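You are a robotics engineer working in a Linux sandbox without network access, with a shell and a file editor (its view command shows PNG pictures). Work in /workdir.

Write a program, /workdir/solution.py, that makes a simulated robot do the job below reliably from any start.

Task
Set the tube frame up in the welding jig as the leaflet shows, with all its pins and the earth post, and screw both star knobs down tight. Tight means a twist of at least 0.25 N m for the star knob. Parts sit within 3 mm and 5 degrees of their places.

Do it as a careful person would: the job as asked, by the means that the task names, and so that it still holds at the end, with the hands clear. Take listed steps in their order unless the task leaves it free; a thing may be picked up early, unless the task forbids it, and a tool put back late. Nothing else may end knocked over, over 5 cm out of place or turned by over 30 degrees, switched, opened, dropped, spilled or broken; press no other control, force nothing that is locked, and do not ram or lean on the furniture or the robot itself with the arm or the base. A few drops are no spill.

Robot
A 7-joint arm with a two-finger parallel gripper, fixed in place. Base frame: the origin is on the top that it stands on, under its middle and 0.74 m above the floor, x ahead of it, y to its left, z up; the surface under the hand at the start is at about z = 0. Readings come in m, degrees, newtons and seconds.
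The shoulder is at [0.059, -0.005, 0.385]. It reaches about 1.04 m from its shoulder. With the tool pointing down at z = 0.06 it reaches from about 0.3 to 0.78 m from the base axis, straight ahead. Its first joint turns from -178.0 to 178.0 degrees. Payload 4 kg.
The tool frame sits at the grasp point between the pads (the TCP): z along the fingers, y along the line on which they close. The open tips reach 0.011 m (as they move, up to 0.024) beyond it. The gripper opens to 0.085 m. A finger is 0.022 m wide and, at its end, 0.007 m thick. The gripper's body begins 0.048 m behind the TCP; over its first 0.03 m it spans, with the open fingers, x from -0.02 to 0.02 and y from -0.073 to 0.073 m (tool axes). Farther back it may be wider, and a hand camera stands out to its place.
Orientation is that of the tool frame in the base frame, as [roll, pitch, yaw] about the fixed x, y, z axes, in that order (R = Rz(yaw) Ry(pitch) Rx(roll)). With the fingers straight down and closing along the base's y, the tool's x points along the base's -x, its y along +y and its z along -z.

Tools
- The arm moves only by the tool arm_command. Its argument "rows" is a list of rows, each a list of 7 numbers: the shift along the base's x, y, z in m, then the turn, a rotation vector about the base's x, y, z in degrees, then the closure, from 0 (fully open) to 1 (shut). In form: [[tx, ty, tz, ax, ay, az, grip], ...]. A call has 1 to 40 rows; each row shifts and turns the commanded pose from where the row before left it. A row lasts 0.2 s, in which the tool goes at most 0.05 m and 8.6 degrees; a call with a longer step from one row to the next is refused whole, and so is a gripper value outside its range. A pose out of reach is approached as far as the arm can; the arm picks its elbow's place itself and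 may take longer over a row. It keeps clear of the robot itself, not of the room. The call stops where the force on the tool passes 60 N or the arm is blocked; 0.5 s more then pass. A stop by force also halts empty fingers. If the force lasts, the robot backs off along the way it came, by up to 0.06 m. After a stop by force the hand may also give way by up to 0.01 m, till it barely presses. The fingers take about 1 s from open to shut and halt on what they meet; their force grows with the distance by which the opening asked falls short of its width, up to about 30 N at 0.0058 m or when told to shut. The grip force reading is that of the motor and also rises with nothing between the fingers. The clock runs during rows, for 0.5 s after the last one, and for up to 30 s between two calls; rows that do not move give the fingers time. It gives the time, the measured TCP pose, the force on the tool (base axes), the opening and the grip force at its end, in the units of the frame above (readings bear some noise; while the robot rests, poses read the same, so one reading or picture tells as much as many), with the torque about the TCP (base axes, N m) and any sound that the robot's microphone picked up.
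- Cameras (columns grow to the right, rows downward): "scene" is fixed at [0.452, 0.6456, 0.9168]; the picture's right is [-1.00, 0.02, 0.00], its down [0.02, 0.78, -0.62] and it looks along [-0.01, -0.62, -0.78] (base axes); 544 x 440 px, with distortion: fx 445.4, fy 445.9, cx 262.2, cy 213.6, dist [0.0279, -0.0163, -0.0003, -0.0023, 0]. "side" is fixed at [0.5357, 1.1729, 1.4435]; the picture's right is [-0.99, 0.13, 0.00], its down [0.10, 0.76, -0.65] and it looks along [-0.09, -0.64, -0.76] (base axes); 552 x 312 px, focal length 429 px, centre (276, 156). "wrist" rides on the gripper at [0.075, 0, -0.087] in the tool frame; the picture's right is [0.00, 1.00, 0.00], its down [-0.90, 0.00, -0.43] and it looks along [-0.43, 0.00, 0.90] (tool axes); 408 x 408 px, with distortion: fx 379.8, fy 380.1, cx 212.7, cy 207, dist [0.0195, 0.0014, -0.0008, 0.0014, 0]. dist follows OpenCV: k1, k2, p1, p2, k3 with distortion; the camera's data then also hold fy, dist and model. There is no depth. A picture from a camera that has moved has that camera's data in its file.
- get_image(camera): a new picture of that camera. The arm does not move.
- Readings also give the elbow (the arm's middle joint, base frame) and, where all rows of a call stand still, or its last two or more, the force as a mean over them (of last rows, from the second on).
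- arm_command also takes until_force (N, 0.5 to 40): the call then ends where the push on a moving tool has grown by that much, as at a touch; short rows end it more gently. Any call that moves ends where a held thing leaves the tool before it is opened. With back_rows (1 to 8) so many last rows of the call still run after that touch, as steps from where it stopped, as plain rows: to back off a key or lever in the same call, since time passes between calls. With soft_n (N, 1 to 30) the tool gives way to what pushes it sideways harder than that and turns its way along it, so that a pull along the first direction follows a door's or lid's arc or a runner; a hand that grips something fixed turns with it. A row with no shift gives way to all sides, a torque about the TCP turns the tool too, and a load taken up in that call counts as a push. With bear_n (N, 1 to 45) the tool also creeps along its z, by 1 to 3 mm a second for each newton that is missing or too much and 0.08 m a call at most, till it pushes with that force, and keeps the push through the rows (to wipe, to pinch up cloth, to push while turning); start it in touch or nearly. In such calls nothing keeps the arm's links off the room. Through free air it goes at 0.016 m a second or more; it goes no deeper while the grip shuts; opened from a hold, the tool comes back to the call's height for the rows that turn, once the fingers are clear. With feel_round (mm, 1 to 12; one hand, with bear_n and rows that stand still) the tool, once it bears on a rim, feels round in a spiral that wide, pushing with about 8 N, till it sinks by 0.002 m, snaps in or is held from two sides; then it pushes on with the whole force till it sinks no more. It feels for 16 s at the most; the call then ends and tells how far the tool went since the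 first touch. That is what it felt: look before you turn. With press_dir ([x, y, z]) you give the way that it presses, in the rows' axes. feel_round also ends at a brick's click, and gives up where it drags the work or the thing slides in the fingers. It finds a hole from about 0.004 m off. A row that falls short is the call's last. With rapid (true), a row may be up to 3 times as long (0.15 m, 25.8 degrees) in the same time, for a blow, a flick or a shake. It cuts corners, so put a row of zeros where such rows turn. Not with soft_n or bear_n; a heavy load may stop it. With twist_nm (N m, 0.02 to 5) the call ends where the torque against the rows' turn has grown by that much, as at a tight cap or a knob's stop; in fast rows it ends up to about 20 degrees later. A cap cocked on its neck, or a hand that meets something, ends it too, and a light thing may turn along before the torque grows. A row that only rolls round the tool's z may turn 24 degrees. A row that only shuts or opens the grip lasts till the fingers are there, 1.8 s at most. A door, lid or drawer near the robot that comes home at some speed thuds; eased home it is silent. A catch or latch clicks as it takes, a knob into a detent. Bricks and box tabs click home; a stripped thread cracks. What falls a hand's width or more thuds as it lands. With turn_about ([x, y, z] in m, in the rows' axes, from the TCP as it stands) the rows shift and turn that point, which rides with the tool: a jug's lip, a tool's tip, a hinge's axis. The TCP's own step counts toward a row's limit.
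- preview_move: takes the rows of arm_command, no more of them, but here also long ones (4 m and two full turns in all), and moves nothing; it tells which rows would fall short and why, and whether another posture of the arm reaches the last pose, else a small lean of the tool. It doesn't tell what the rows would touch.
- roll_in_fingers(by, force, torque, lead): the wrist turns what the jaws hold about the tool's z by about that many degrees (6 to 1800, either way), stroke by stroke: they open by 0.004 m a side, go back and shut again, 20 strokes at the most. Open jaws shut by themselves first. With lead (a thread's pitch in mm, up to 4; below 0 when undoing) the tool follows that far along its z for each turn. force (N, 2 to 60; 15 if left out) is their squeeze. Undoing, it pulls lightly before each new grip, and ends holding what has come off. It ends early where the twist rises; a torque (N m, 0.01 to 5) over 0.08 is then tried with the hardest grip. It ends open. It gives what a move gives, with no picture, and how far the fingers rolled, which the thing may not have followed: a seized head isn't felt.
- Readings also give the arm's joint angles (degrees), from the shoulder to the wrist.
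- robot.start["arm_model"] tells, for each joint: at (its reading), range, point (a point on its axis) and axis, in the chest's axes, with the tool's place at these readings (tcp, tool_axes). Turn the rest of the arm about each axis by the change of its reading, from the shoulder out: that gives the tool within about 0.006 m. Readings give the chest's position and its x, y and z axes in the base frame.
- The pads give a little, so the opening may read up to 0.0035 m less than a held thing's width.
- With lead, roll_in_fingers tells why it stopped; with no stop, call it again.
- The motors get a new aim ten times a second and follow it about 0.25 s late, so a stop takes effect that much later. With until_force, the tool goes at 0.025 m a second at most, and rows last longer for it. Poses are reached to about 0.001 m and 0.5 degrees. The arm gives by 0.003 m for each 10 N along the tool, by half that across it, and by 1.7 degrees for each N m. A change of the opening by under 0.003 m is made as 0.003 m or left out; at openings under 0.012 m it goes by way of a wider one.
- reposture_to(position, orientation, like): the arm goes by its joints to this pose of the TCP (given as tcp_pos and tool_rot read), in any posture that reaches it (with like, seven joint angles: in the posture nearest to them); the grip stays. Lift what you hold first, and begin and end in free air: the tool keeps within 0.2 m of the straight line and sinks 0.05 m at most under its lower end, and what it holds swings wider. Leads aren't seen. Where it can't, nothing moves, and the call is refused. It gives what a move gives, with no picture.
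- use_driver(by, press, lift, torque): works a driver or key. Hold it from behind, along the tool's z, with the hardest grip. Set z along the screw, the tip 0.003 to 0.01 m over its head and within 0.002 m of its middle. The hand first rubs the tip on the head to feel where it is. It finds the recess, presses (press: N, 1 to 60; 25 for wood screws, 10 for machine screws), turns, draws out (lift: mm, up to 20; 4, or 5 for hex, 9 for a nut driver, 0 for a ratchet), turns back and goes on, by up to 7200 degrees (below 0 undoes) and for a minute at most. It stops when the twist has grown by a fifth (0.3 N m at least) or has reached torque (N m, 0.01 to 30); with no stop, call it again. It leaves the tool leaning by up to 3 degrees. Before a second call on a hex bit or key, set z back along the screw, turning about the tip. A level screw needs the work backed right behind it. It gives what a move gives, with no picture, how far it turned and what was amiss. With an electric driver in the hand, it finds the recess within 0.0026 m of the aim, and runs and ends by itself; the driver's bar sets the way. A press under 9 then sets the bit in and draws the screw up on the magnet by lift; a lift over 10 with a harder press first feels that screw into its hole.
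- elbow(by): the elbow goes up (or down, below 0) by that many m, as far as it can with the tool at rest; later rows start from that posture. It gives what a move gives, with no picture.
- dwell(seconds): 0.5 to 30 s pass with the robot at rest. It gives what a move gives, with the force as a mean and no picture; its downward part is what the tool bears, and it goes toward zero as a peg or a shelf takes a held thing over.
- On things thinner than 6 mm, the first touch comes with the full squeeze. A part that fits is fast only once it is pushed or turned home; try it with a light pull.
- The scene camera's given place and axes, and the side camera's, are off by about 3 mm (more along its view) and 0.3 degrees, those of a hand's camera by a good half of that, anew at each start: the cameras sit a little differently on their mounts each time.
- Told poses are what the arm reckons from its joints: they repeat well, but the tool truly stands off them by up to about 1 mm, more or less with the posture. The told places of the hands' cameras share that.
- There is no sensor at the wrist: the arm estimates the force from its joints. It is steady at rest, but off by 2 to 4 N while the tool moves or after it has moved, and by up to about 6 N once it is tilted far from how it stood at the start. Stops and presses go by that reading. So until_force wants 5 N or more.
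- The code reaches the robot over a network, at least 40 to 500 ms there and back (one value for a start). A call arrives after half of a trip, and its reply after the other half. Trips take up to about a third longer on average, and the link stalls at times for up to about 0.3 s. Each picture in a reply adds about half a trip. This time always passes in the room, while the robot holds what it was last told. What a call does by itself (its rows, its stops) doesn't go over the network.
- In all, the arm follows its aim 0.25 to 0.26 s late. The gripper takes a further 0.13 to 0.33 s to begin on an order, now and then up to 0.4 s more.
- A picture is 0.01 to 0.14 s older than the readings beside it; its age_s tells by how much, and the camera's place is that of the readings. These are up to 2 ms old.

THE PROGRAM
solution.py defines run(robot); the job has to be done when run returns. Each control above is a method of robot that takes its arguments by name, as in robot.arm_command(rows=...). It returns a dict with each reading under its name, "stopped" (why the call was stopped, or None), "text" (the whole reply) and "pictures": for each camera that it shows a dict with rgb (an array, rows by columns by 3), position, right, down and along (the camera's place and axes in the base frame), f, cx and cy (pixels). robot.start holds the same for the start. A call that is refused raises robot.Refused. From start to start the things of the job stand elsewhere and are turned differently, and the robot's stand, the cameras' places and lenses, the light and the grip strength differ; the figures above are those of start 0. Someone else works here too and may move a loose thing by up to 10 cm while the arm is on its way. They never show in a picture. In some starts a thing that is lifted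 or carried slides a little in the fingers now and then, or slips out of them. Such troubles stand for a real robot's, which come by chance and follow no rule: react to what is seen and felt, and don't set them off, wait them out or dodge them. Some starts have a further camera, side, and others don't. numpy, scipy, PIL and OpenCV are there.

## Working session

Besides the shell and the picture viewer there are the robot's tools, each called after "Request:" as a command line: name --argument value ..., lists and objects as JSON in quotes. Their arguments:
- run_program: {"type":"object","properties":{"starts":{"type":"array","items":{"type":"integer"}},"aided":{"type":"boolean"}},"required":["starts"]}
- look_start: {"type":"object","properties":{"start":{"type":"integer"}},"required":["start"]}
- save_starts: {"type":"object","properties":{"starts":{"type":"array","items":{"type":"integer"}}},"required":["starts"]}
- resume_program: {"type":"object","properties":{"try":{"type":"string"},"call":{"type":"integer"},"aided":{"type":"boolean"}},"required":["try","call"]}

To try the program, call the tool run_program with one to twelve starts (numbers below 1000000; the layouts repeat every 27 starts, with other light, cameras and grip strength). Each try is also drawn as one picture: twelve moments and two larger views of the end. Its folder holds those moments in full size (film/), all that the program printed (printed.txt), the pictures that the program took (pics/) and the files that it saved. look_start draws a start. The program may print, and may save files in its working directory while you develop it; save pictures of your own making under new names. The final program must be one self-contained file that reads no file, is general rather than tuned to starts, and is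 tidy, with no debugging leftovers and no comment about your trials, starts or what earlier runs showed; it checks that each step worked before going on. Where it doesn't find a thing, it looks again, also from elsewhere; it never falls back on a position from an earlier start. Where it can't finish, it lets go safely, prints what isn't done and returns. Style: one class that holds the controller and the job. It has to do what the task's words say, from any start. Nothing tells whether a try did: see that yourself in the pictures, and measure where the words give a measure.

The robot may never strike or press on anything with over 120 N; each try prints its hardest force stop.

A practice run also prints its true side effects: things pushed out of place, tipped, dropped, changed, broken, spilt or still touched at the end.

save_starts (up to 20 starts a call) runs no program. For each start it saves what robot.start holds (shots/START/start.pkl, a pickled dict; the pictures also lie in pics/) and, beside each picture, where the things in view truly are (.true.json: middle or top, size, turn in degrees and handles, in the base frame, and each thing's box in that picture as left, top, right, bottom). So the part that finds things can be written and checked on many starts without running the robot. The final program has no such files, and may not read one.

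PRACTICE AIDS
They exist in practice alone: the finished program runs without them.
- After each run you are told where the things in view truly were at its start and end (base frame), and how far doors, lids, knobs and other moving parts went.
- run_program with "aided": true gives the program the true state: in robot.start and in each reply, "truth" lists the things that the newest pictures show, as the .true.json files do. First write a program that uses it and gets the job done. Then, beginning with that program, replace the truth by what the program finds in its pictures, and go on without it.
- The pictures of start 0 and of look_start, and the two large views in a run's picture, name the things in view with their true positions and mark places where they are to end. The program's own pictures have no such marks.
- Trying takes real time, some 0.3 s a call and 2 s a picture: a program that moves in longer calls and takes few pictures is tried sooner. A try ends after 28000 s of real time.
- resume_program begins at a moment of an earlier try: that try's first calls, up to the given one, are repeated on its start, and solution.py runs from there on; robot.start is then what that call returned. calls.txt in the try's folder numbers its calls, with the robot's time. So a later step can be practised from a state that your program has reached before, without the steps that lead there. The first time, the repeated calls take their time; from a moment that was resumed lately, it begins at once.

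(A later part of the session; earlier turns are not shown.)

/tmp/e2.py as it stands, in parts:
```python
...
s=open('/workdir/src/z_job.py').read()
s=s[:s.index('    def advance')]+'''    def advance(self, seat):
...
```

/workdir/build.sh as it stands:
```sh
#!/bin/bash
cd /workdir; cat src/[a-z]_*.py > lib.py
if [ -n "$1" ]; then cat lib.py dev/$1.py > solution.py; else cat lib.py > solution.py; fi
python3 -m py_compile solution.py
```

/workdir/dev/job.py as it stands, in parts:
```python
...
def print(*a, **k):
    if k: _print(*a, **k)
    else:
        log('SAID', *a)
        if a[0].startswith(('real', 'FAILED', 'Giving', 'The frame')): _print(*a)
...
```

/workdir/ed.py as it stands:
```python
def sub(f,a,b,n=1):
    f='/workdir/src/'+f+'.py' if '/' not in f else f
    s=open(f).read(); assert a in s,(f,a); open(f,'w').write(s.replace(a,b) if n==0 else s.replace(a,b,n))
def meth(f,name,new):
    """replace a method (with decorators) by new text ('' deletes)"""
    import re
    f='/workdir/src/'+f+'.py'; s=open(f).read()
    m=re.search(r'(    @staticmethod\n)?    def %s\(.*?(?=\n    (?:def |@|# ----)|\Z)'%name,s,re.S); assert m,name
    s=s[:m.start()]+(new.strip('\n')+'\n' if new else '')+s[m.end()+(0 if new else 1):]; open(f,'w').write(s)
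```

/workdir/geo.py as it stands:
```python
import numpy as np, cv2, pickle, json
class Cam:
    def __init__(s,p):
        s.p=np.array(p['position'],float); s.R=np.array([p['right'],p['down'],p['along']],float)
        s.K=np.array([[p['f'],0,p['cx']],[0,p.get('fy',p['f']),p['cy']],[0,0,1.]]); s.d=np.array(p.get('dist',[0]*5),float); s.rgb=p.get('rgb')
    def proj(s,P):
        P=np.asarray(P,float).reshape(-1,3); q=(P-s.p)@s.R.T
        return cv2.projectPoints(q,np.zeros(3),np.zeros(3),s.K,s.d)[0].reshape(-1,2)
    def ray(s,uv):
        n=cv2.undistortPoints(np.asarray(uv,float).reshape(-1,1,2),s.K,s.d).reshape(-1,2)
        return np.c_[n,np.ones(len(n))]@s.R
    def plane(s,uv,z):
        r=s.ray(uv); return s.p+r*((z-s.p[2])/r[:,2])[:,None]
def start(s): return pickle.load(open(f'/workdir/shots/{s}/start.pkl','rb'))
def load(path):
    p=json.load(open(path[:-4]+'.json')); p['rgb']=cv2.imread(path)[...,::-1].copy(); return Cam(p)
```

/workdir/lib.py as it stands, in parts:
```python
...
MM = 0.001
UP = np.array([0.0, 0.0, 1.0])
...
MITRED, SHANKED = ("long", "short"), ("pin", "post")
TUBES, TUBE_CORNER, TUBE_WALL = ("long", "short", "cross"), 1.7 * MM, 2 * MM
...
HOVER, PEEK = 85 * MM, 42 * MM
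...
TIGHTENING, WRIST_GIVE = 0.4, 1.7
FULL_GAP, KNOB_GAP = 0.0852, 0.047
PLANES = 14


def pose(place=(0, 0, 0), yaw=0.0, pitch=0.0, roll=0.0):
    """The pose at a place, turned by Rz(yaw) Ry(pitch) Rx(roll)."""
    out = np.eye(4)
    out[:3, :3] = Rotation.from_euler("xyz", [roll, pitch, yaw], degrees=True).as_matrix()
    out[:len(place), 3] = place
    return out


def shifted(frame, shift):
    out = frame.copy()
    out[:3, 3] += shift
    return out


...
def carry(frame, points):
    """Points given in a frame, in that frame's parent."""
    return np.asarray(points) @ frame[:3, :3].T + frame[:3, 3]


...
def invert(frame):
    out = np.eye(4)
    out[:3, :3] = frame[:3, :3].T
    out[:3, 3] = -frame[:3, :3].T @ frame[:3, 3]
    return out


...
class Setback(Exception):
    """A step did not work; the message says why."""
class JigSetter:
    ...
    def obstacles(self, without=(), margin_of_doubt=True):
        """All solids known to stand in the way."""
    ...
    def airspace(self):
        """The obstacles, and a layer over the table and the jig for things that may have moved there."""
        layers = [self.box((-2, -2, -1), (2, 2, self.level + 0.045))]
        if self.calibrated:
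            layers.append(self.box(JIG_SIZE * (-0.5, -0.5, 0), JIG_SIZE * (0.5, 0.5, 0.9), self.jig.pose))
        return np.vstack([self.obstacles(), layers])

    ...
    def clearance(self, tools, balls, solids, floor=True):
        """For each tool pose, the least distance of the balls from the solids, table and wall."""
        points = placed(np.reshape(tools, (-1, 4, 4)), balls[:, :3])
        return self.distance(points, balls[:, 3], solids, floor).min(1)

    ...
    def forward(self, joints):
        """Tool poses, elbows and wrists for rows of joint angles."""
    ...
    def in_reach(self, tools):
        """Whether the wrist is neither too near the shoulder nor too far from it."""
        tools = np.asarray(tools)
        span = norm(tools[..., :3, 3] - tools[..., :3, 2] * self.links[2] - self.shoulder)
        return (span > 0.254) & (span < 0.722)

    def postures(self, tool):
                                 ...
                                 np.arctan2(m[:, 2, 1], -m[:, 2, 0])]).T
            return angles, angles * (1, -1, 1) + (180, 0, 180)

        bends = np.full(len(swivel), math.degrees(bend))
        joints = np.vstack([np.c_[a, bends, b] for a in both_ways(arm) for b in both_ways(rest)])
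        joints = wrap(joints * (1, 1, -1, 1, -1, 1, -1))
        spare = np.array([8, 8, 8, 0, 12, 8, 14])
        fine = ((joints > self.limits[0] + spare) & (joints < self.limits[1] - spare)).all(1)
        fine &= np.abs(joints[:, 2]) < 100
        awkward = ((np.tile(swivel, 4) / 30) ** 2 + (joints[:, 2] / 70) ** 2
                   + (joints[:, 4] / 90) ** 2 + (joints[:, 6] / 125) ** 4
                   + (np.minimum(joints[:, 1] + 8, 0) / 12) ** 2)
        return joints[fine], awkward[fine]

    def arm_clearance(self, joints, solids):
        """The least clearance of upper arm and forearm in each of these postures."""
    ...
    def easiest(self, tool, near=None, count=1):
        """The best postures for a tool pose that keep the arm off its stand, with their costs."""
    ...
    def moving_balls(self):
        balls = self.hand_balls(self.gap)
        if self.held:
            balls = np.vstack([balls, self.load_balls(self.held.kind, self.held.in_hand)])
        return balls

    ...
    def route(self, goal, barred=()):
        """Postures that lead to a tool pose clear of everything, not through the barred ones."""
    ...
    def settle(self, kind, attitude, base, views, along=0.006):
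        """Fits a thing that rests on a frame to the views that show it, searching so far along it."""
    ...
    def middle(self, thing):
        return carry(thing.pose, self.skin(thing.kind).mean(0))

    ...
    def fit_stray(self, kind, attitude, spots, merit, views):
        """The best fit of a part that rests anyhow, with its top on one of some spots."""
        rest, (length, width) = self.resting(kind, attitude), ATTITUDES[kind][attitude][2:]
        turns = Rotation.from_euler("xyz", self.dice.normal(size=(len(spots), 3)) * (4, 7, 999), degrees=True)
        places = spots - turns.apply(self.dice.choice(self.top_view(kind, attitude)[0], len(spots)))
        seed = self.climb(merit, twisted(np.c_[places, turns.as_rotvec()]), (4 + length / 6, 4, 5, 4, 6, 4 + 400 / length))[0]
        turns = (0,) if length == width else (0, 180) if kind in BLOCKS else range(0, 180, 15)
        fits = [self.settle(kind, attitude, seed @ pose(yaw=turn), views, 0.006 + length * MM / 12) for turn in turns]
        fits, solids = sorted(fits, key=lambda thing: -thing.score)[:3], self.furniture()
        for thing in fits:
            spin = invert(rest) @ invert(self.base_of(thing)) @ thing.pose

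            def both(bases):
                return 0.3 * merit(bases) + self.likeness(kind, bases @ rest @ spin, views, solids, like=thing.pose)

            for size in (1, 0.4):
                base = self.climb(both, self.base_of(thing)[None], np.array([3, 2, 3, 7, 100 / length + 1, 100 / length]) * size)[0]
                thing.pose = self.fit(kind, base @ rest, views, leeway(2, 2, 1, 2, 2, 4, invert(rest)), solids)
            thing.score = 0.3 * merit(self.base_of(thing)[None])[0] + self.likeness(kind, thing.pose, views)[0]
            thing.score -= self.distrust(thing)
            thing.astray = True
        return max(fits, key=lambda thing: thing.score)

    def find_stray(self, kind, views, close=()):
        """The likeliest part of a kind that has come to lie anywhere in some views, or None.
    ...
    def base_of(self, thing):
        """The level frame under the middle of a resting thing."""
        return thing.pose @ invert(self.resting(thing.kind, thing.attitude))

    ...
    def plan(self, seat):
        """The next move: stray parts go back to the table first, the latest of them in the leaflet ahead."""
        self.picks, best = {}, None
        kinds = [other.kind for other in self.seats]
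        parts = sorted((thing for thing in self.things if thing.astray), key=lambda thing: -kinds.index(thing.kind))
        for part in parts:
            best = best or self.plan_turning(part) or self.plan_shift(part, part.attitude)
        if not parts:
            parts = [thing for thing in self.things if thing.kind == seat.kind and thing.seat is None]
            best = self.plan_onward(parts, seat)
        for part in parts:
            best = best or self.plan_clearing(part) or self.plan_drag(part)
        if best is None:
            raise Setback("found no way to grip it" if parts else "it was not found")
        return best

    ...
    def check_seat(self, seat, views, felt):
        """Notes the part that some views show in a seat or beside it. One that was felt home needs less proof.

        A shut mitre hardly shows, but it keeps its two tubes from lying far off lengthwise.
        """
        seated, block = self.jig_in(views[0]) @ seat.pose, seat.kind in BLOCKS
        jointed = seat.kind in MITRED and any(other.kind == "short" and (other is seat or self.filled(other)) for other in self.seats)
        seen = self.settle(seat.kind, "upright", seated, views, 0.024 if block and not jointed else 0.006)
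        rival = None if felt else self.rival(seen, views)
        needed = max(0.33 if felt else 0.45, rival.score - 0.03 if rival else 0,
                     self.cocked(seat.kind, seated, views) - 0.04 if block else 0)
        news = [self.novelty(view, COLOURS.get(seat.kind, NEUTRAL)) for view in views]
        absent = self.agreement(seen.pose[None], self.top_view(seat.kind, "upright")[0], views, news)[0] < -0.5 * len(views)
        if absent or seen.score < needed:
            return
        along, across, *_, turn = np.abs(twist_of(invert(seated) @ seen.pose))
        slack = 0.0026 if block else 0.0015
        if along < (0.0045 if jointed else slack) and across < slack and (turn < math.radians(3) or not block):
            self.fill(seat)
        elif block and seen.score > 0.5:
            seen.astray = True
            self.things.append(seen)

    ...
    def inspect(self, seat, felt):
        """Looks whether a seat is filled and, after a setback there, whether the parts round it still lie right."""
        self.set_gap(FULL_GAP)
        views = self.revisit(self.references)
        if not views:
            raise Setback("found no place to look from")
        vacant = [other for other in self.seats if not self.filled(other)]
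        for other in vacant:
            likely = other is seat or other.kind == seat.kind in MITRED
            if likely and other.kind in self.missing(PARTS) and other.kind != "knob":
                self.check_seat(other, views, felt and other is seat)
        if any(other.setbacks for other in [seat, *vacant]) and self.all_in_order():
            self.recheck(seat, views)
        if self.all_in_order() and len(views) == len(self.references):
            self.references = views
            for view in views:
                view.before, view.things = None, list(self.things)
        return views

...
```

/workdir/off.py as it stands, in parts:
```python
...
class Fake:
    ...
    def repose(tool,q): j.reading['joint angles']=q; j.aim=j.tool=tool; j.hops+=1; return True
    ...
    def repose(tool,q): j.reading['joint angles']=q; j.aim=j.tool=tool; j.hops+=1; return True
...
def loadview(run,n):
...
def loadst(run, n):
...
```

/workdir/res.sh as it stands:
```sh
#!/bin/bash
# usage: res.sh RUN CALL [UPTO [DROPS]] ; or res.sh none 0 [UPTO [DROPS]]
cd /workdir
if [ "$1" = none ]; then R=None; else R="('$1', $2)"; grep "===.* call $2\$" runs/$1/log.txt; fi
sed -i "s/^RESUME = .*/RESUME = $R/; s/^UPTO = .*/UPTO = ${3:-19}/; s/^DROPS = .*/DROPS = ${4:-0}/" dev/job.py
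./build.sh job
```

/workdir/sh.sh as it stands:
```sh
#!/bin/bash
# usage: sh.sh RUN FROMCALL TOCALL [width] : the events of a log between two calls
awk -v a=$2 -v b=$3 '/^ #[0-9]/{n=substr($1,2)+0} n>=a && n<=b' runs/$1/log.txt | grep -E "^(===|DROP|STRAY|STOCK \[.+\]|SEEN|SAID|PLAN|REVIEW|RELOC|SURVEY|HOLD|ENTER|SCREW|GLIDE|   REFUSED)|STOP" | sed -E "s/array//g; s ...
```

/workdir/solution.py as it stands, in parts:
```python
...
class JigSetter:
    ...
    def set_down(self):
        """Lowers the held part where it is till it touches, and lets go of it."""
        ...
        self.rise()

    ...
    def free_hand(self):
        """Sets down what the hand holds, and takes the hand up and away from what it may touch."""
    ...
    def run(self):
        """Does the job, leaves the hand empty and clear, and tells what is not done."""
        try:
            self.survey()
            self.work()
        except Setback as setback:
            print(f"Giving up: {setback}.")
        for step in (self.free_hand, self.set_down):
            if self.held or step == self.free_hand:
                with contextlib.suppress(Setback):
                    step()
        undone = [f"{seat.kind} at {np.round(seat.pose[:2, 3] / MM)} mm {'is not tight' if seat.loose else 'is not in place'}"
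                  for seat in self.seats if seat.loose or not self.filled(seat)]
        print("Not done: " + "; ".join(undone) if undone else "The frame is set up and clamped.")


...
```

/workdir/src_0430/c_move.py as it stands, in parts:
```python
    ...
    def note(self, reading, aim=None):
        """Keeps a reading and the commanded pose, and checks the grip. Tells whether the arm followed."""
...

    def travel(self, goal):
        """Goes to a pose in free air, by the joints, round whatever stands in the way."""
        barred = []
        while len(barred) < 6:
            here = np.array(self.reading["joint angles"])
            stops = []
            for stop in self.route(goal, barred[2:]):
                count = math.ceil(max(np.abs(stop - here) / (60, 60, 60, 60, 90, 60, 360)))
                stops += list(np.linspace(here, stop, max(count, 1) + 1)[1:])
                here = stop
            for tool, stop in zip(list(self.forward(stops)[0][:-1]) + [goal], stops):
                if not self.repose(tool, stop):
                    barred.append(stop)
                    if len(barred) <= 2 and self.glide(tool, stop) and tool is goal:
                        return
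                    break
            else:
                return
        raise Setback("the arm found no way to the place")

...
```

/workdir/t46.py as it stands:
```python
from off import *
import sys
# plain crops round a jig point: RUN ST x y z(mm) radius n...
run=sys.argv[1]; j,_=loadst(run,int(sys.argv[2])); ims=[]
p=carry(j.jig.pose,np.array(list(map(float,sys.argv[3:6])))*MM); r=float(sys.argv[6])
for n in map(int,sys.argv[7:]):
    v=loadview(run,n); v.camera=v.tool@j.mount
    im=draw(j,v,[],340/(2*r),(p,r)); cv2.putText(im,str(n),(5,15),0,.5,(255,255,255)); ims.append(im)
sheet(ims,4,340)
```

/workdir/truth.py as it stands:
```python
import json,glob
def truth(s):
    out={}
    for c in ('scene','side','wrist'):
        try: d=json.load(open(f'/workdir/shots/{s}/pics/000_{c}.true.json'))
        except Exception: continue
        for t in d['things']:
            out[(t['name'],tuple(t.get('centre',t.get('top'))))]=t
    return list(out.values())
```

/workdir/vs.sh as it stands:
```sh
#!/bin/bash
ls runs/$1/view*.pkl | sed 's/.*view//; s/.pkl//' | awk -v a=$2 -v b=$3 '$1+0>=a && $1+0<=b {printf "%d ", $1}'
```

```bash
cd /workdir
python3 - <<'E'
from ed import *
meth('c_move','travel','''    def travel(self, goal):
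        """Goes to a pose in free air, by the joints, round whatever stands in the way."""
        barred = []
        while len(barred) < 4:
            here, stops = np.array(self.reading["joint angles"]), []
            for stop in self.route(goal, barred):
                count = math.ceil(max(np.abs(stop - here) / (60, 60, 60, 60, 90, 60, 360)))
                stops += list(np.linspace(here, stop, max(count, 1) + 1)[1:])
                here = stop
            for tool, stop in zip([*self.forward(stops)[0][:-1], goal], stops):
                if not self.repose(tool, stop):
                    barred.append(stop)
                    break
            else:
                return
        raise Setback("the arm found no way to the place")
''')
meth('c_move','glide','')
meth('c_move','repose','''    def repose(self, tool, joints, splits=4):
        """One stretch of a way by the joints, in halves if need be. Tells whether the robot took it."""
        angles = Rotation.from_matrix(tool[:3, :3]).as_euler("xyz", degrees=True)
        try:
            reading = self.robot.reposture_to(position=tool[:3, 3].tolist(), orientation=angles.tolist(),
                                              like=joints.tolist())
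        except self.robot.Refused:
            half = (joints + self.reading["joint angles"]) / 2
            return (splits > 0 and self.repose(self.forward(half)[0][0], half, splits - 1)
                    and self.repose(tool, joints, splits - 1))
        self.note(reading, tool)
        if reading["stopped"]:
            raise Setback(f"the arm was stopped: {reading['stopped']}")
        return True
''')
E
sed -n 48,85p src/c_move.py; ./build.sh; cat > t54.py <<'E'
from off import *
import sys
j,seat=loadst(sys.argv[1],int(sys.argv[2]))
p=j.plan(seat); print(p.thing.kind,p.thing.attitude,p.cost)
j.gap=p.opening
g=p.tool@pose((0,0,-HOVER)); print(g)
balls,solids=j.moving_balls(),j.airspace()
here=np.array(j.reading['joint angles'])
ends,extra=j.easiest(g,here,3); print(ends.round(),extra)
print('arm',j.arm_clearance(ends,solids),'hand',j.clearance(j.forward(ends)[0],balls,solids), j.clearance(g,balls,j.obstacles()))
for r in (0.02,0.04,0.07,0.13):
    e=j.easiest(shifted(g,UP*r),ends[0],2)[0]; print(r,j.in_reach(shifted(g,UP*r)),e.round(), j.clearance(shifted(g,UP*r),balls,solids))
try: print(j.route(g))
except Setback as e: print(e)
E
python3 t54.py 032_start42 218
```

```text
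        """Goes to a pose in free air, by the joints, round whatever stands in the way."""
        barred = []
        while len(barred) < 4:
            here, stops = np.array(self.reading["joint angles"]), []
            for stop in self.route(goal, barred):
                count = math.ceil(max(np.abs(stop - here) / (60, 60, 60, 60, 90, 60, 360)))
                stops += list(np.linspace(here, stop, max(count, 1) + 1)[1:])
                here = stop
            for tool, stop in zip([*self.forward(stops)[0][:-1], goal], stops):
                if not self.repose(tool, stop):
                    barred.append(stop)
                    break
            else:
                return
        raise Setback("the arm found no way to the place")

    def repose(self, tool, joints, splits=4):
        """One stretch of a way by the joints, in halves if need be. Tells whether the robot took it."""
        angles = Rotation.from_matrix(tool[:3, :3]).as_euler("xyz", degrees=True)
        try:
            reading = self.robot.reposture_to(position=tool[:3, 3].tolist(), orientation=angles.tolist(),
                                              like=joints.tolist())
        except self.robot.Refused:
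            half = (joints + self.reading["joint angles"]) / 2
            return (splits > 0 and self.repose(self.forward(half)[0][0], half, splits - 1)
                    and self.repose(tool, joints, splits - 1))
        self.note(reading, tool)
        if reading["stopped"]:
            raise Setback(f"the arm was stopped: {reading['stopped']}")
        return True

    def set_gap(self, gap):
        self.closure = min(1.0, max(0.0, 1 - gap / FULL_GAP))
        self.command([self.aim])

pin inverted 19.241879565448468
[[ 0.4971  0.2613  0.8274  0.0791]
 [ 0.1346 -0.9653  0.224   0.3191]
 [ 0.8572  0.     -0.515   0.0728]
 [ 0.      0.      0.      1.    ]]
[[ 163.   78.   39.  120.   18.   26. -143.]
 [ 156.   73.   29.  120. -140.  -32.   16.]] [7.5104 8.7016]
arm [0.0241 0.0189] hand [-0.0012  0.0011] [0.0212]
0.02 True [[ 164.   75.   40.  122.   18.   27. -141.]
 [ 156.   70.   30.  122. -141.  -33.   18.]] [0.022]
0.04 True [[ 164.   73.   42.  123.   18.   28. -139.]
 [ 157.   67.   31.  123. -141.  -34.   21.]] [0.0241]
0.07 True [[ 165.   68.   44.  125.   19.   30. -136.]
 [ 158.   63.   33.  125. -142.  -35.   24.]] [0.0241]
0.13 True [[ 165.   57.   45.  126.   29.   37. -140.]
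 [ 156.   51.   31.  126. -138.  -44.   26.]] [0.0241]
no clear way to the place
```

```bash
cd /workdir; cat runs/02[57]*/log.txt runs/032*/log.txt | grep repostu | grep -o " q \[[^]]*\]" | tr -d 'q[]' | python3 -c "
import sys,numpy as np
q=np.array([l.split() for l in sys.stdin],float); print(np.percentile(q,[0,0.1,1,50,99,99.9,100],axis=0).round()); print(q[q[:,0]>105])"; grep -n "no clear way" runs/032_start38/log.txt | head -2; ls runs/032_start38/st0*; ./sh.sh 032_start38 40 70 200
```

```text
[[-164.  -30.  -84.   21. -124. -107. -157.]
 [-136.  -21.  -65.   23.  -84.  -96. -143.]
 [ -90.  -15.  -45.   36.  -38.  -65. -135.]
 [  15.   26.   -1.  112.    1.   48.   -1.]
 [  79.   73.   30.  141.   84.   82.  121.]
 [  96.   82.   42.  143.  131.   98.  151.]
 [ 138.   86.   73.  144.  153.  109.  158.]]
[[109. -13.  36. 128. -20.  62.  96.]
 [106. -13.  33. 128. -20.  54.  77.]
 [138. -15.  36. 135.  30.  36. -42.]
 [137. -17.  31. 135.  19.  35. -18.]
 [108. -13.  35. 128. -21.  62.  95.]
 [108. -17.  20. 137.   1.  34.  12.]]
100:SAID pin: no clear way to the place
runs/032_start38/st034.pkl
runs/032_start38/st044.pkl
runs/032_start38/st059.pkl
runs/032_start38/st066.pkl
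runs/032_start38/st088.pkl
DROP mid pin [-47. 92. 171.]
SAID pin: it has slipped
=== RECOVER seat 0 pin [ 100. -100.] call 44
STOCK [post upright jig[-258. 156. -10.] roll -0 pitch -0 s1.24 | true off None tilt None]
REVIEW 1.4s missing {pin: 1}
SEEN False unfelt pin [ 100. -100.] [-1.69 6.52 -0. ] 0.49 
STRAY 11.7s [53, 55] pin lying jig[ 3. 64. 12.] roll -0 pitch 0 s0.87 | true off [ 0. 1. -0.] tilt 92
STRAY 20.1s [53, 55] [57, 59] pin lying jig[ 3. 64. 13.] roll 0 pitch 2 s0.87 | true off [0. 1. 1.] tilt 92
=== ADVANCE seat 0 pin [ 100. -100.] call 59
PLAN 0.5s (pin, lying, ([401.8 , 139.13, 53.32]), spot, cost 4.3, tilt, -19, 73, open 42, hand, ([-27.09, -0. , 25.59]), 1)
RELOC 0.5s True pin lying [401.07 139.66 53.29] yaw -26.1 like 0.56
SAID pin: no clear way to the place
=== RECOVER seat 0 pin [ 100. -100.] call 66
```

```bash
cd /workdir; cat > t55.py <<'E'
from off import *
j,seat=loadst('032_start38',59)
p=j.plan(seat); j2,_=loadst('032_start38',66)
g=shifted(p.goal@invert(p.in_hand),UP*HOVER); j=j2; print(g)
balls,solids=j.moving_balls(),j.airspace()
here=np.array(j.reading['joint angles']); print(here)
ends,extra=j.easiest(g,here,3); print(ends.round(),extra)
print('arm',j.arm_clearance(ends,solids),'hand',j.clearance(j.forward(ends)[0],balls,solids), j.clearance(g,balls,j.obstacles()))
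try: print(j.route(g))
except Setback as e: print(e)
E
python3 t55.py
```

```text
[[ 0.2773  0.3165  0.9071  0.0245]
 [ 0.0925 -0.9486  0.3027  0.3253]
 [ 0.9563  0.     -0.2924  0.1185]
 [ 0.      0.      0.      1.    ]]
[ 46.   29.9   5.8 134.2  59.6  16.6  56.1]
[[ 157.   73.   17.  110. -137.  -60.   11.]
 [ 165.   76.   28.  110. -148.  -53.   21.]] [7.2264 8.1907]
arm [0.0223 0.0285] hand [0.0152 0.016 ] [0.0149]
no clear way to the place
```

```bash
cd /workdir; python3 - <<'E'
from ed import *
sub('b_body','''        fine &= np.abs(joints[:, 2]) < 100
''','''        fine &= (joints[:, 0] < BEHIND_POLE) & (np.abs(joints[:, 2]) < 100)
''')
sub('a_head','''FULL_GAP, KNOB_GAP = 0.0852, 0.047
PLANES = 14''','''FULL_GAP, KNOB_GAP = 0.0852, 0.047

# The angle of the first joint from which the upper arm is behind the robot's pole; the planes of a solid.
BEHIND_POLE, PLANES = 112, 14''')
E
sed -i "s/^wrapm('glide'.*//" dev/job.py; ./sh.sh 032_start44 470 1200 190 | grep -v -E "^(HOLD|RELOC True|ENTER True)" | head -90
```

```text
SEEN True felt short [125. 0.] [-2.21 -0.33 0.2 ] 0.65 
=== ADVANCE seat 11 short [-125. 0.] call 481
PLAN 0.3s (short, lying, ([316.54, 14.76, 12.56]), spot, cost 0.6, tilt, 0, 0, open 43, hand, ([-20. , 12.5 , 29.84]), 1)
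RELOC 0.1s True short lying [316.44 14.76 12.56] yaw -67.7 like 0.61
STOCK [cross upright jig[424. 106. -27.] roll -0 pitch -0 s1.64 | true off [ 1. 0. -0.] tilt 0, short upright jig[491. -22. -27.] roll -0 pitch 0 s1.58 | true off [ 1. 0. -0.] tilt 180]
REVIEW 6.1s missing {}
=== ADVANCE seat 11 short [-125. 0.] call 502
PLAN 0.2s (short, upright, ([ 298.56, -190.78, 0.06]), seat, cost 0.8, tilt, 0, 0, open 43, hand, ([-42. , 0. , 31.34]), 1)
RELOC 0.1s True short upright [ 298.48 -190.85 0.06] yaw 136.5 like 0.61
DROP hover short [-125. -42. 111.]
SAID short: it has slipped
=== RECOVER seat 11 short [-125. 0.] call 514
STOCK [knob upright jig[-197. -268. -27.] roll 0 pitch -0 s1.60 | true off None tilt None, post upright jig[-188. 117. -10.] roll 0 pitch -0 s1.22 | true off None tilt None]
REVIEW 8.2s missing {short: 1}
SEEN False unfelt short [-125. 0.] [-1.89 0.16 0.2 ] 0.44 
STRAY 18.4s [523, 525] short lying jig[-125. 15. 27.] roll -23 pitch 8 s0.92 | true off [-1. 0. -1.] tilt 67
STRAY 31.4s [523, 525] [527, 529] short lying jig[-125. 16. 28.] roll -23 pitch 8 s0.93 | true off [-1. 0. -0.] tilt 67
=== ADVANCE seat 11 short [-125. 0.] call 529
PLAN 0.3s (short, lying, ([340.8 , 414.12, 67.75]), spot, cost 0.7, tilt, -8, 0, open 43, hand, ([-20. , 12.5 , 29.84]), 1)
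RELOC 0.1s True short lying [340.8 414.12 67.75] yaw 24.0 like 0.36
SAID short: the fingers did not get hold of it
=== RECOVER seat 11 short [-125. 0.] call 535
STOCK [bar upright jig[-239. 78. -34.] roll -0 pitch 0 s1.67 | true off [0. 1. 0.] tilt 0, post upright jig[-188. 118. -10.] roll -0 pitch -0 s1.36 | true off None tilt None]
REVIEW 9.3s missing {short: 1}
SEEN False unfelt short [-125. 0.] [-1.49 0.6 0.1 ] 0.40 
STRAY 20.1s [546, 548] short upright jig[-133. 16. 10.] roll -0 pitch -1 s0.61 | true off [ -2. 4. -12.] tilt 38
STRAY 32.0s [546, 548] [550, 552] short upright jig[-131. 16. 14.] roll 10 pitch 2 s0.61 | true off [-1. 2. -8.] tilt 38
STRAY 14.2s [554] short inverted jig[-123. -5. 16.] roll 16 pitch -1 s0.64 | true off [-22. -6. -6.] tilt 38
STRAY 26.3s [554] [556, 558] short inverted jig[-135. -7. 24.] roll -2 pitch 3 s0.54 | true off [-24. 6. 2.] tilt 38
STRAY 10.1s [560] short upright jig[-46. 1. 56.] roll 8 pitch 14 s0.56 | true off [-16. -84. 34.] tilt 38
STRAY 18.5s [560] [562, 564] short inverted jig[-102. 26. 9.] roll -4 pitch 0 s0.46 | true off [ 8. -27. -13.] tilt 38
STRAY 10.6s [566] short inverted jig[-120. -3. 41.] roll 12 pitch 26 s0.58 | true off [-20. -10. 19.] tilt 38
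STRAY 21.7s [566] [568, 570] short inverted jig[-114. 2. 45.] roll -1 pitch 22 s0.48 | true off [-15. -15. 23.] tilt 38
STRAY 11.6s [572] short inverted jig[-99. 20. 17.] roll 0 pitch -3 s0.50 | true off [ 2. -31. -5.] tilt 38
STRAY 21.1s [572] [574, 576] short upright jig[-99. 25. 35.] roll -2 pitch 2 s0.44 | true off [ 7. -30. 13.] tilt 38
STRAY 12.0s [579] short inverted jig[-90. 27. 38.] roll -6 pitch -0 s0.72 | true off [ 9. -40. 16.] tilt 38
STRAY 21.5s [579] [582, 584] short inverted jig[-93. 25. 31.] roll 9 pitch 7 s0.62 | true off [ 8. -36. 9.] tilt 38
STRAY 7.3s [586] short upright jig[-132. 172. 38.] roll -12 pitch -7 s0.49 | true off [155. 2. 16.] tilt 38
STRAY 17.1s [586] [588, 590] short inverted jig[-101. 180. 17.] roll -1 pitch -4 s0.33 | true off [163. -28. -5.] tilt 38
STRAY 8.6s [592] short inverted jig[ 95. 117. 21.] roll -16 pitch -1 s0.42 | true off [117. 31. 9.] tilt 0
STRAY 20.1s [592] [594, 596] short upright jig[ 78. 106. 32.] roll 3 pitch -4 s0.38 | true off [106. 48. 19.] tilt 0
STRAY 11.5s [598] short upright jig[-46. -93. 43.] roll 8 pitch -3 s0.63 | true off [-110. -84. 21.] tilt 38
STRAY 20.5s [598] [600, 602] short upright jig[ -28. -112. 38.] roll 14 pitch 2 s0.34 | true off [-129. -101. 16.] tilt 38
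STRAY 0.3s [604] None
STRAY 0.3s [606] None
STRAY 12.2s [609] short inverted jig[155. 2. 27.] roll 0 pitch 1 s0.57 | true off [ 2. -29. 14.] tilt 0
STRAY 25.3s [609] [611, 613] short inverted jig[150. 1. 17.] roll 3 pitch -3 s0.48 | true off [ 1. -24. 4.] tilt 0
STRAY 9.0s [615] short inverted jig[54. 96. 40.] roll 10 pitch -2 s0.42 | true off [96. 72. 27.] tilt 0
STRAY 18.8s [615] [617, 619] short inverted jig[196. 108. 16.] roll -12 pitch 2 s0.37 | true off [108. -70. 3.] tilt 0
STRAY 0.3s [621] None
STRAY 0.3s [624] None
STRAY 0.3s [627] None
REVIEW 28.2s missing {short: 1}
=== ADVANCE seat 11 short [-125. 0.] call 668
PLAN 0.4s (short, inverted, ([347.91, 381.72, 72.8 ]), spot, cost 0.7, tilt, 7, 0, open 43, hand, ([-20. , 12.5 , 29.84]), 1)
RELOC 0.2s True short inverted [347.91 381.72 72.8 ] yaw -164.3 like 0.32
SAID short: the fingers did not get hold of it
=== RECOVER seat 11 short [-125. 0.] call 674
STOCK [bar upright jig[-239. 78. -34.] roll 0 pitch 0 s1.65 | true off [0. 1. 0.] tilt 0, post upright jig[-188. 118. -10.] roll 0 pitch -0 s1.30 | true off None tilt None]
REVIEW 9.7s missing {short: 1}
SEEN True unfelt short [-125. 0.] [-2.15 0.84 -0.7 ] 0.49 
SEEN True unfelt long [ 0. 75.] [ 0.32 -1.09 1.13] 0.73 
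SEEN True unfelt short [125. 0.] [ 2.01 0.21 -0.56] 0.60 
=== ADVANCE seat 12 cross [75. 0.] call 687
PLAN 0.1s (cross, upright, ([627. , 5.38, 0.06]), seat, cost 0.3, tilt, 0, 0, open 43, hand, ([-28. , -0. , 31.34]), 1)
RELOC 0.0s True cross upright [626.63 6.94 0.06] yaw -0.3 like 0.57
DROP hover cross [75. 28. 91.]
SAID cross: it has slipped
=== RECOVER seat 12 cross [75. 0.] call 700
STOCK [knob upright jig[ 32. -172. -27.] roll -0 pitch 0 s1.37 | true off None tilt None]
REVIEW 3.9s missing {cross: 1}
SEEN False unfelt cross [75. 0.] [-0.96 -0.1 -0.38] 0.41 
STRAY 6.6s [712, 714] cross upright jig[76. -1. 22.] roll 4 pitch -9 s1.06 | true off [-1. -1. -2.] tilt 11
STRAY 8.9s [712, 714] [716, 718] cross upright jig[75. -1. 23.] roll -5 pitch 10 s1.08 | true off [-1. 0. -1.] tilt 11
=== ADVANCE seat 12 cross [75. 0.] call 718
PLAN 1.7s (cross, upright, ([321.67, 226.43, 50.46]), spot, cost 1.7, tilt, 0, -10, open 43, hand, ([-37.88, 0. , 40.07]), 1)
RELOC 0.0s True cross upright [321.88 227.45 50.58] yaw 176.4 like 0.74
=== ADVANCE seat 12 cross [75. 0.] call 736
PLAN 0.4s (cross, upright, ([ 39.92, 330.47, 0.06]), seat, cost 1.0, tilt, 0, 0, open 43, hand, ([-28. , -0. , 31.34]), 1)
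RELOC 0.0s True cross upright [ 40.12 330.39 0.06] yaw -86.4 like 0.65
SEEN True felt cross [75. 0.] [-0.55 -0.84 0.11] 0.72 
=== ADVANCE seat 13 cross [-75. 0.] call 756
PLAN 0.1s (cross, upright, ([ 425.56, -122.49, 0.06]), seat, cost 0.4, tilt, 0, 0, open 43, hand, ([-28. , -0. , 31.34]), 1)
RELOC 0.0s True cross upright [ 425.16 -123.14 0.06] yaw 74.7 like 0.62
DROP hover cross [-75. 27. 88.]
SAID cross: it has slipped
=== RECOVER seat 13 cross [-75. 0.] call 769
STOCK [bar upright jig[-239. 78. -34.] roll -0 pitch -0 s1.66 | true off [0. 1. 0.] tilt 0, post upright jig[-188. 118. -10.] roll 0 pitch -0 s1.32 | true off None tilt None]
REVIEW 4.7s missing {cross: 1}
SEEN False unfelt cross [-75. 0.] [-1.01 5.33 2.36] 0.57 ASTRAY
```

```bash
cd /workdir; ./build.sh; cat t45.py | head -20; ./vs.sh 032_start44 674 690; python3 t46.py 032_start44 687 -125 0 20 110 $(ls runs/032_start44/view68[3-7].pkl | sed -E 's/.*view([0-9]+).*/\1/') 546 548
```

```text
from off import *
import sys
# crops round a jig point: RUN ST x y z(mm) radius n...
run=sys.argv[1]; j,_=loadst(run,int(sys.argv[2])); ims=[]
p=carry(j.jig.pose,np.array(list(map(float,sys.argv[3:6])))*MM); r=float(sys.argv[6])
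for n in map(int,sys.argv[7:]):
    v=loadview(run,n); v.camera=v.tool@j.mount
    for items in ([],[(t.kind,t.pose) for t in j.things if t.kind not in('jig','unseen')]):
        im=draw(j,v,items,340/(2*r),(p,r)); cv2.putText(im,str(n),(5,15),0,.5,(255,255,255)); ims.append(im)
sheet(ims,4,340)
680 682 685 687 
```

View /workdir/v/a.png

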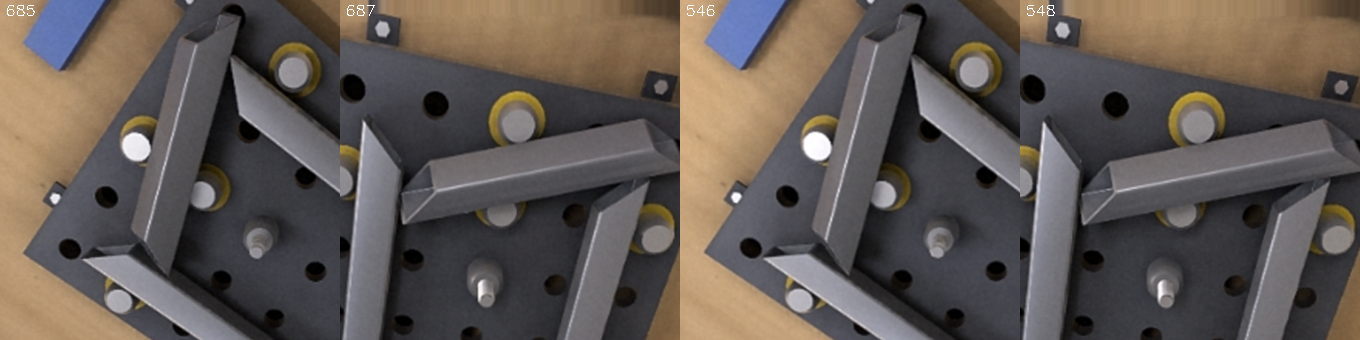

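```bash
cd /workdir; cat runs/02[57]*/log.txt runs/03[0-2]*/log.txt | grep -E "^SEEN (True|False) (un)?felt" | sed -E 's/\[[^]]*\]//g' | python3 -c "
import sys,numpy as np,collections
D=collections.defaultdict(list)
for l in sys.stdin:
    w=l.split(); D[w[3],w[1],w[2]].append(float(w[4]))
for k in sorted(D):
    v=np.array(D[k]); print(k,len(v),np.sort(v)[:8] if k[1]=='True' else np.sort(v)[-8:],np.median(v))"
```

```text
('bar', 'False', 'unfelt') 9 [0.32 0.36 0.37 0.38 0.38 0.39 0.42 0.7 ] 0.38
('bar', 'True', 'felt') 15 [0.66 0.67 0.68 0.69 0.7  0.7  0.71 0.73] 0.73
('bar', 'True', 'unfelt') 37 [0.52 0.67 0.68 0.68 0.68 0.68 0.68 0.69] 0.71
('cross', 'False', 'unfelt') 11 [0.41 0.42 0.42 0.44 0.45 0.47 0.52 0.57] 0.42
('cross', 'True', 'felt') 21 [0.7  0.71 0.71 0.71 0.72 0.72 0.73 0.73] 0.75
('cross', 'True', 'unfelt') 25 [0.56 0.62 0.67 0.67 0.7  0.71 0.72 0.72] 0.74
('long', 'False', 'unfelt') 53 [0.61 0.63 0.65 0.67 0.68 0.68 0.69 0.7 ] 0.29
('long', 'True', 'felt') 50 [0.56 0.56 0.58 0.59 0.6  0.61 0.62 0.62] 0.655
('long', 'True', 'unfelt') 154 [0.52 0.55 0.55 0.55 0.56 0.57 0.57 0.57] 0.665
('pin', 'False', 'felt') 1 [0.45] 0.45
('pin', 'False', 'unfelt') 24 [0.56 0.56 0.56 0.57 0.57 0.57 0.58 0.62] 0.55
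('pin', 'True', 'felt') 154 [0.53 0.56 0.57 0.57 0.57 0.58 0.58 0.58] 0.65
('pin', 'True', 'unfelt') 26 [0.58 0.59 0.6  0.62 0.64 0.64 0.64 0.64] 0.65
('post', 'False', 'unfelt') 2 [0.32 0.37] 0.345
('post', 'True', 'felt') 7 [0.5  0.54 0.56 0.57 0.58 0.58 0.61] 0.57
('post', 'True', 'unfelt') 4 [0.52 0.56 0.56 0.58] 0.56
('short', 'False', 'unfelt') 12 [0.37 0.38 0.4  0.41 0.41 0.43 0.43 0.44] 0.39
('short', 'True', 'felt') 21 [0.55 0.56 0.57 0.57 0.59 0.61 0.63 0.63] 0.67
('short', 'True', 'unfelt') 106 [0.48 0.49 0.49 0.49 0.5  0.51 0.51 0.52] 0.67
```

```bash
cd /workdir; python3 - <<'E'
from ed import *
sub('f_find','''        fits = [self.settle(kind, attitude, seed @ pose(yaw=turn), views, 0.006 + length * MM / 12) for turn in turns]
''','''        rolls = [pose(UP * width * MM, roll=roll) @ pose(-UP * width * MM) for roll in ((0, 35, -35) if kind in TUBES else (0,))]
        fits = [self.settle(kind, attitude, seed @ pose(yaw=turn) @ roll, views, 0.006 + length * MM / 12)
                for turn in turns for roll in rolls]
''')
sub('h_handle','''max(0.33 if felt else 0.45, rival''','''max(0.33 if felt else 0.52 if block else 0.45, rival''')
sub('h_handle','''            likely = other is seat or other.kind == seat.kind in MITRED
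''','''            likely = other.moves > 0 or other.kind == seat.kind in MITRED
''')
sub('g_plan','''        """The next move: stray parts go back to the table first, the latest of them in the leaflet ahead."""
        self.picks, best = {}, None
''','''        """The next move: stray parts go back to the table first, the latest of them in the leaflet ahead.

        A long tube has room to go in only while the other tubes are out.
        """
        self.picks, best = {}, None
        for thing in self.things:
            if seat.kind == "long" and thing.kind in ("short", "cross") and thing.seat:
                thing.seat, thing.astray = None, True
''')
E
./build.sh; cat > t56.py <<'E'
from off import *
import time
run='032_start44'
j,seat=loadst(run,535)
def V(n,b=None):
    v=loadview(run,n); v.before=b; return v
views=[V(546,j.references[0]),V(548,j.references[1])]; close=[V(550),V(552)]
j.things=views[0].things; j.jig=j.things[0]
for c in ((),close):
  for k in range(2):
    t=time.time(); s=j.find_stray('short',views,c)
    b=Rotation.from_matrix((invert(j.jig.pose)@j.base_of(s))[:3,:3]).as_euler('xyz',degrees=True)
    print(s.attitude,s.score,(carry(invert(j.jig.pose),j.middle(s))*1000).round(),b.round(),time.time()-t)
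tr=[x for x in views[0].truth if 'short' in x['name']]
for x in tr: print(carry(invert(j.jig.pose),np.array(x['centre'])),x.get('tilt'))
E
OMP_NUM_THREADS=1 python3 t56.py
```

```text
upright 0.668587318205366 [-128.   18.   23.] [ 47.  -3. -69.] 27.70851230621338
upright 0.6740972074958439 [-128.   18.   23.] [ 48.  -4. -70.] 27.591436624526978
upright 0.6485191186977821 [-128.   18.   23.] [ 49.  -4. -69.] 46.97282314300537
upright 0.6480463341518764 [-128.   18.   23.] [ 48.  -4. -69.] 54.33607792854309
[ 0.1257 -0.      0.0129] 0
[-0.1293  0.0172  0.0219] 38
```

```bash
cd /workdir; python3 - <<'E'
from ed import *
sub('z_job','''        for step in (self.free_hand, self.set_down):
            if self.held or step == self.free_hand:
                with contextlib.suppress(Setback):
                    step()
''','''        with contextlib.suppress(Setback):
            self.free_hand()
        with contextlib.suppress(Setback):
            if self.held:
                self.set_down()
''')
E
./res.sh none 0 19 0; grep -E "^(DROPS|UPTO|RESUME)" solution.py
```

```text
RESUME = None
UPTO = 19
DROPS = 0
```

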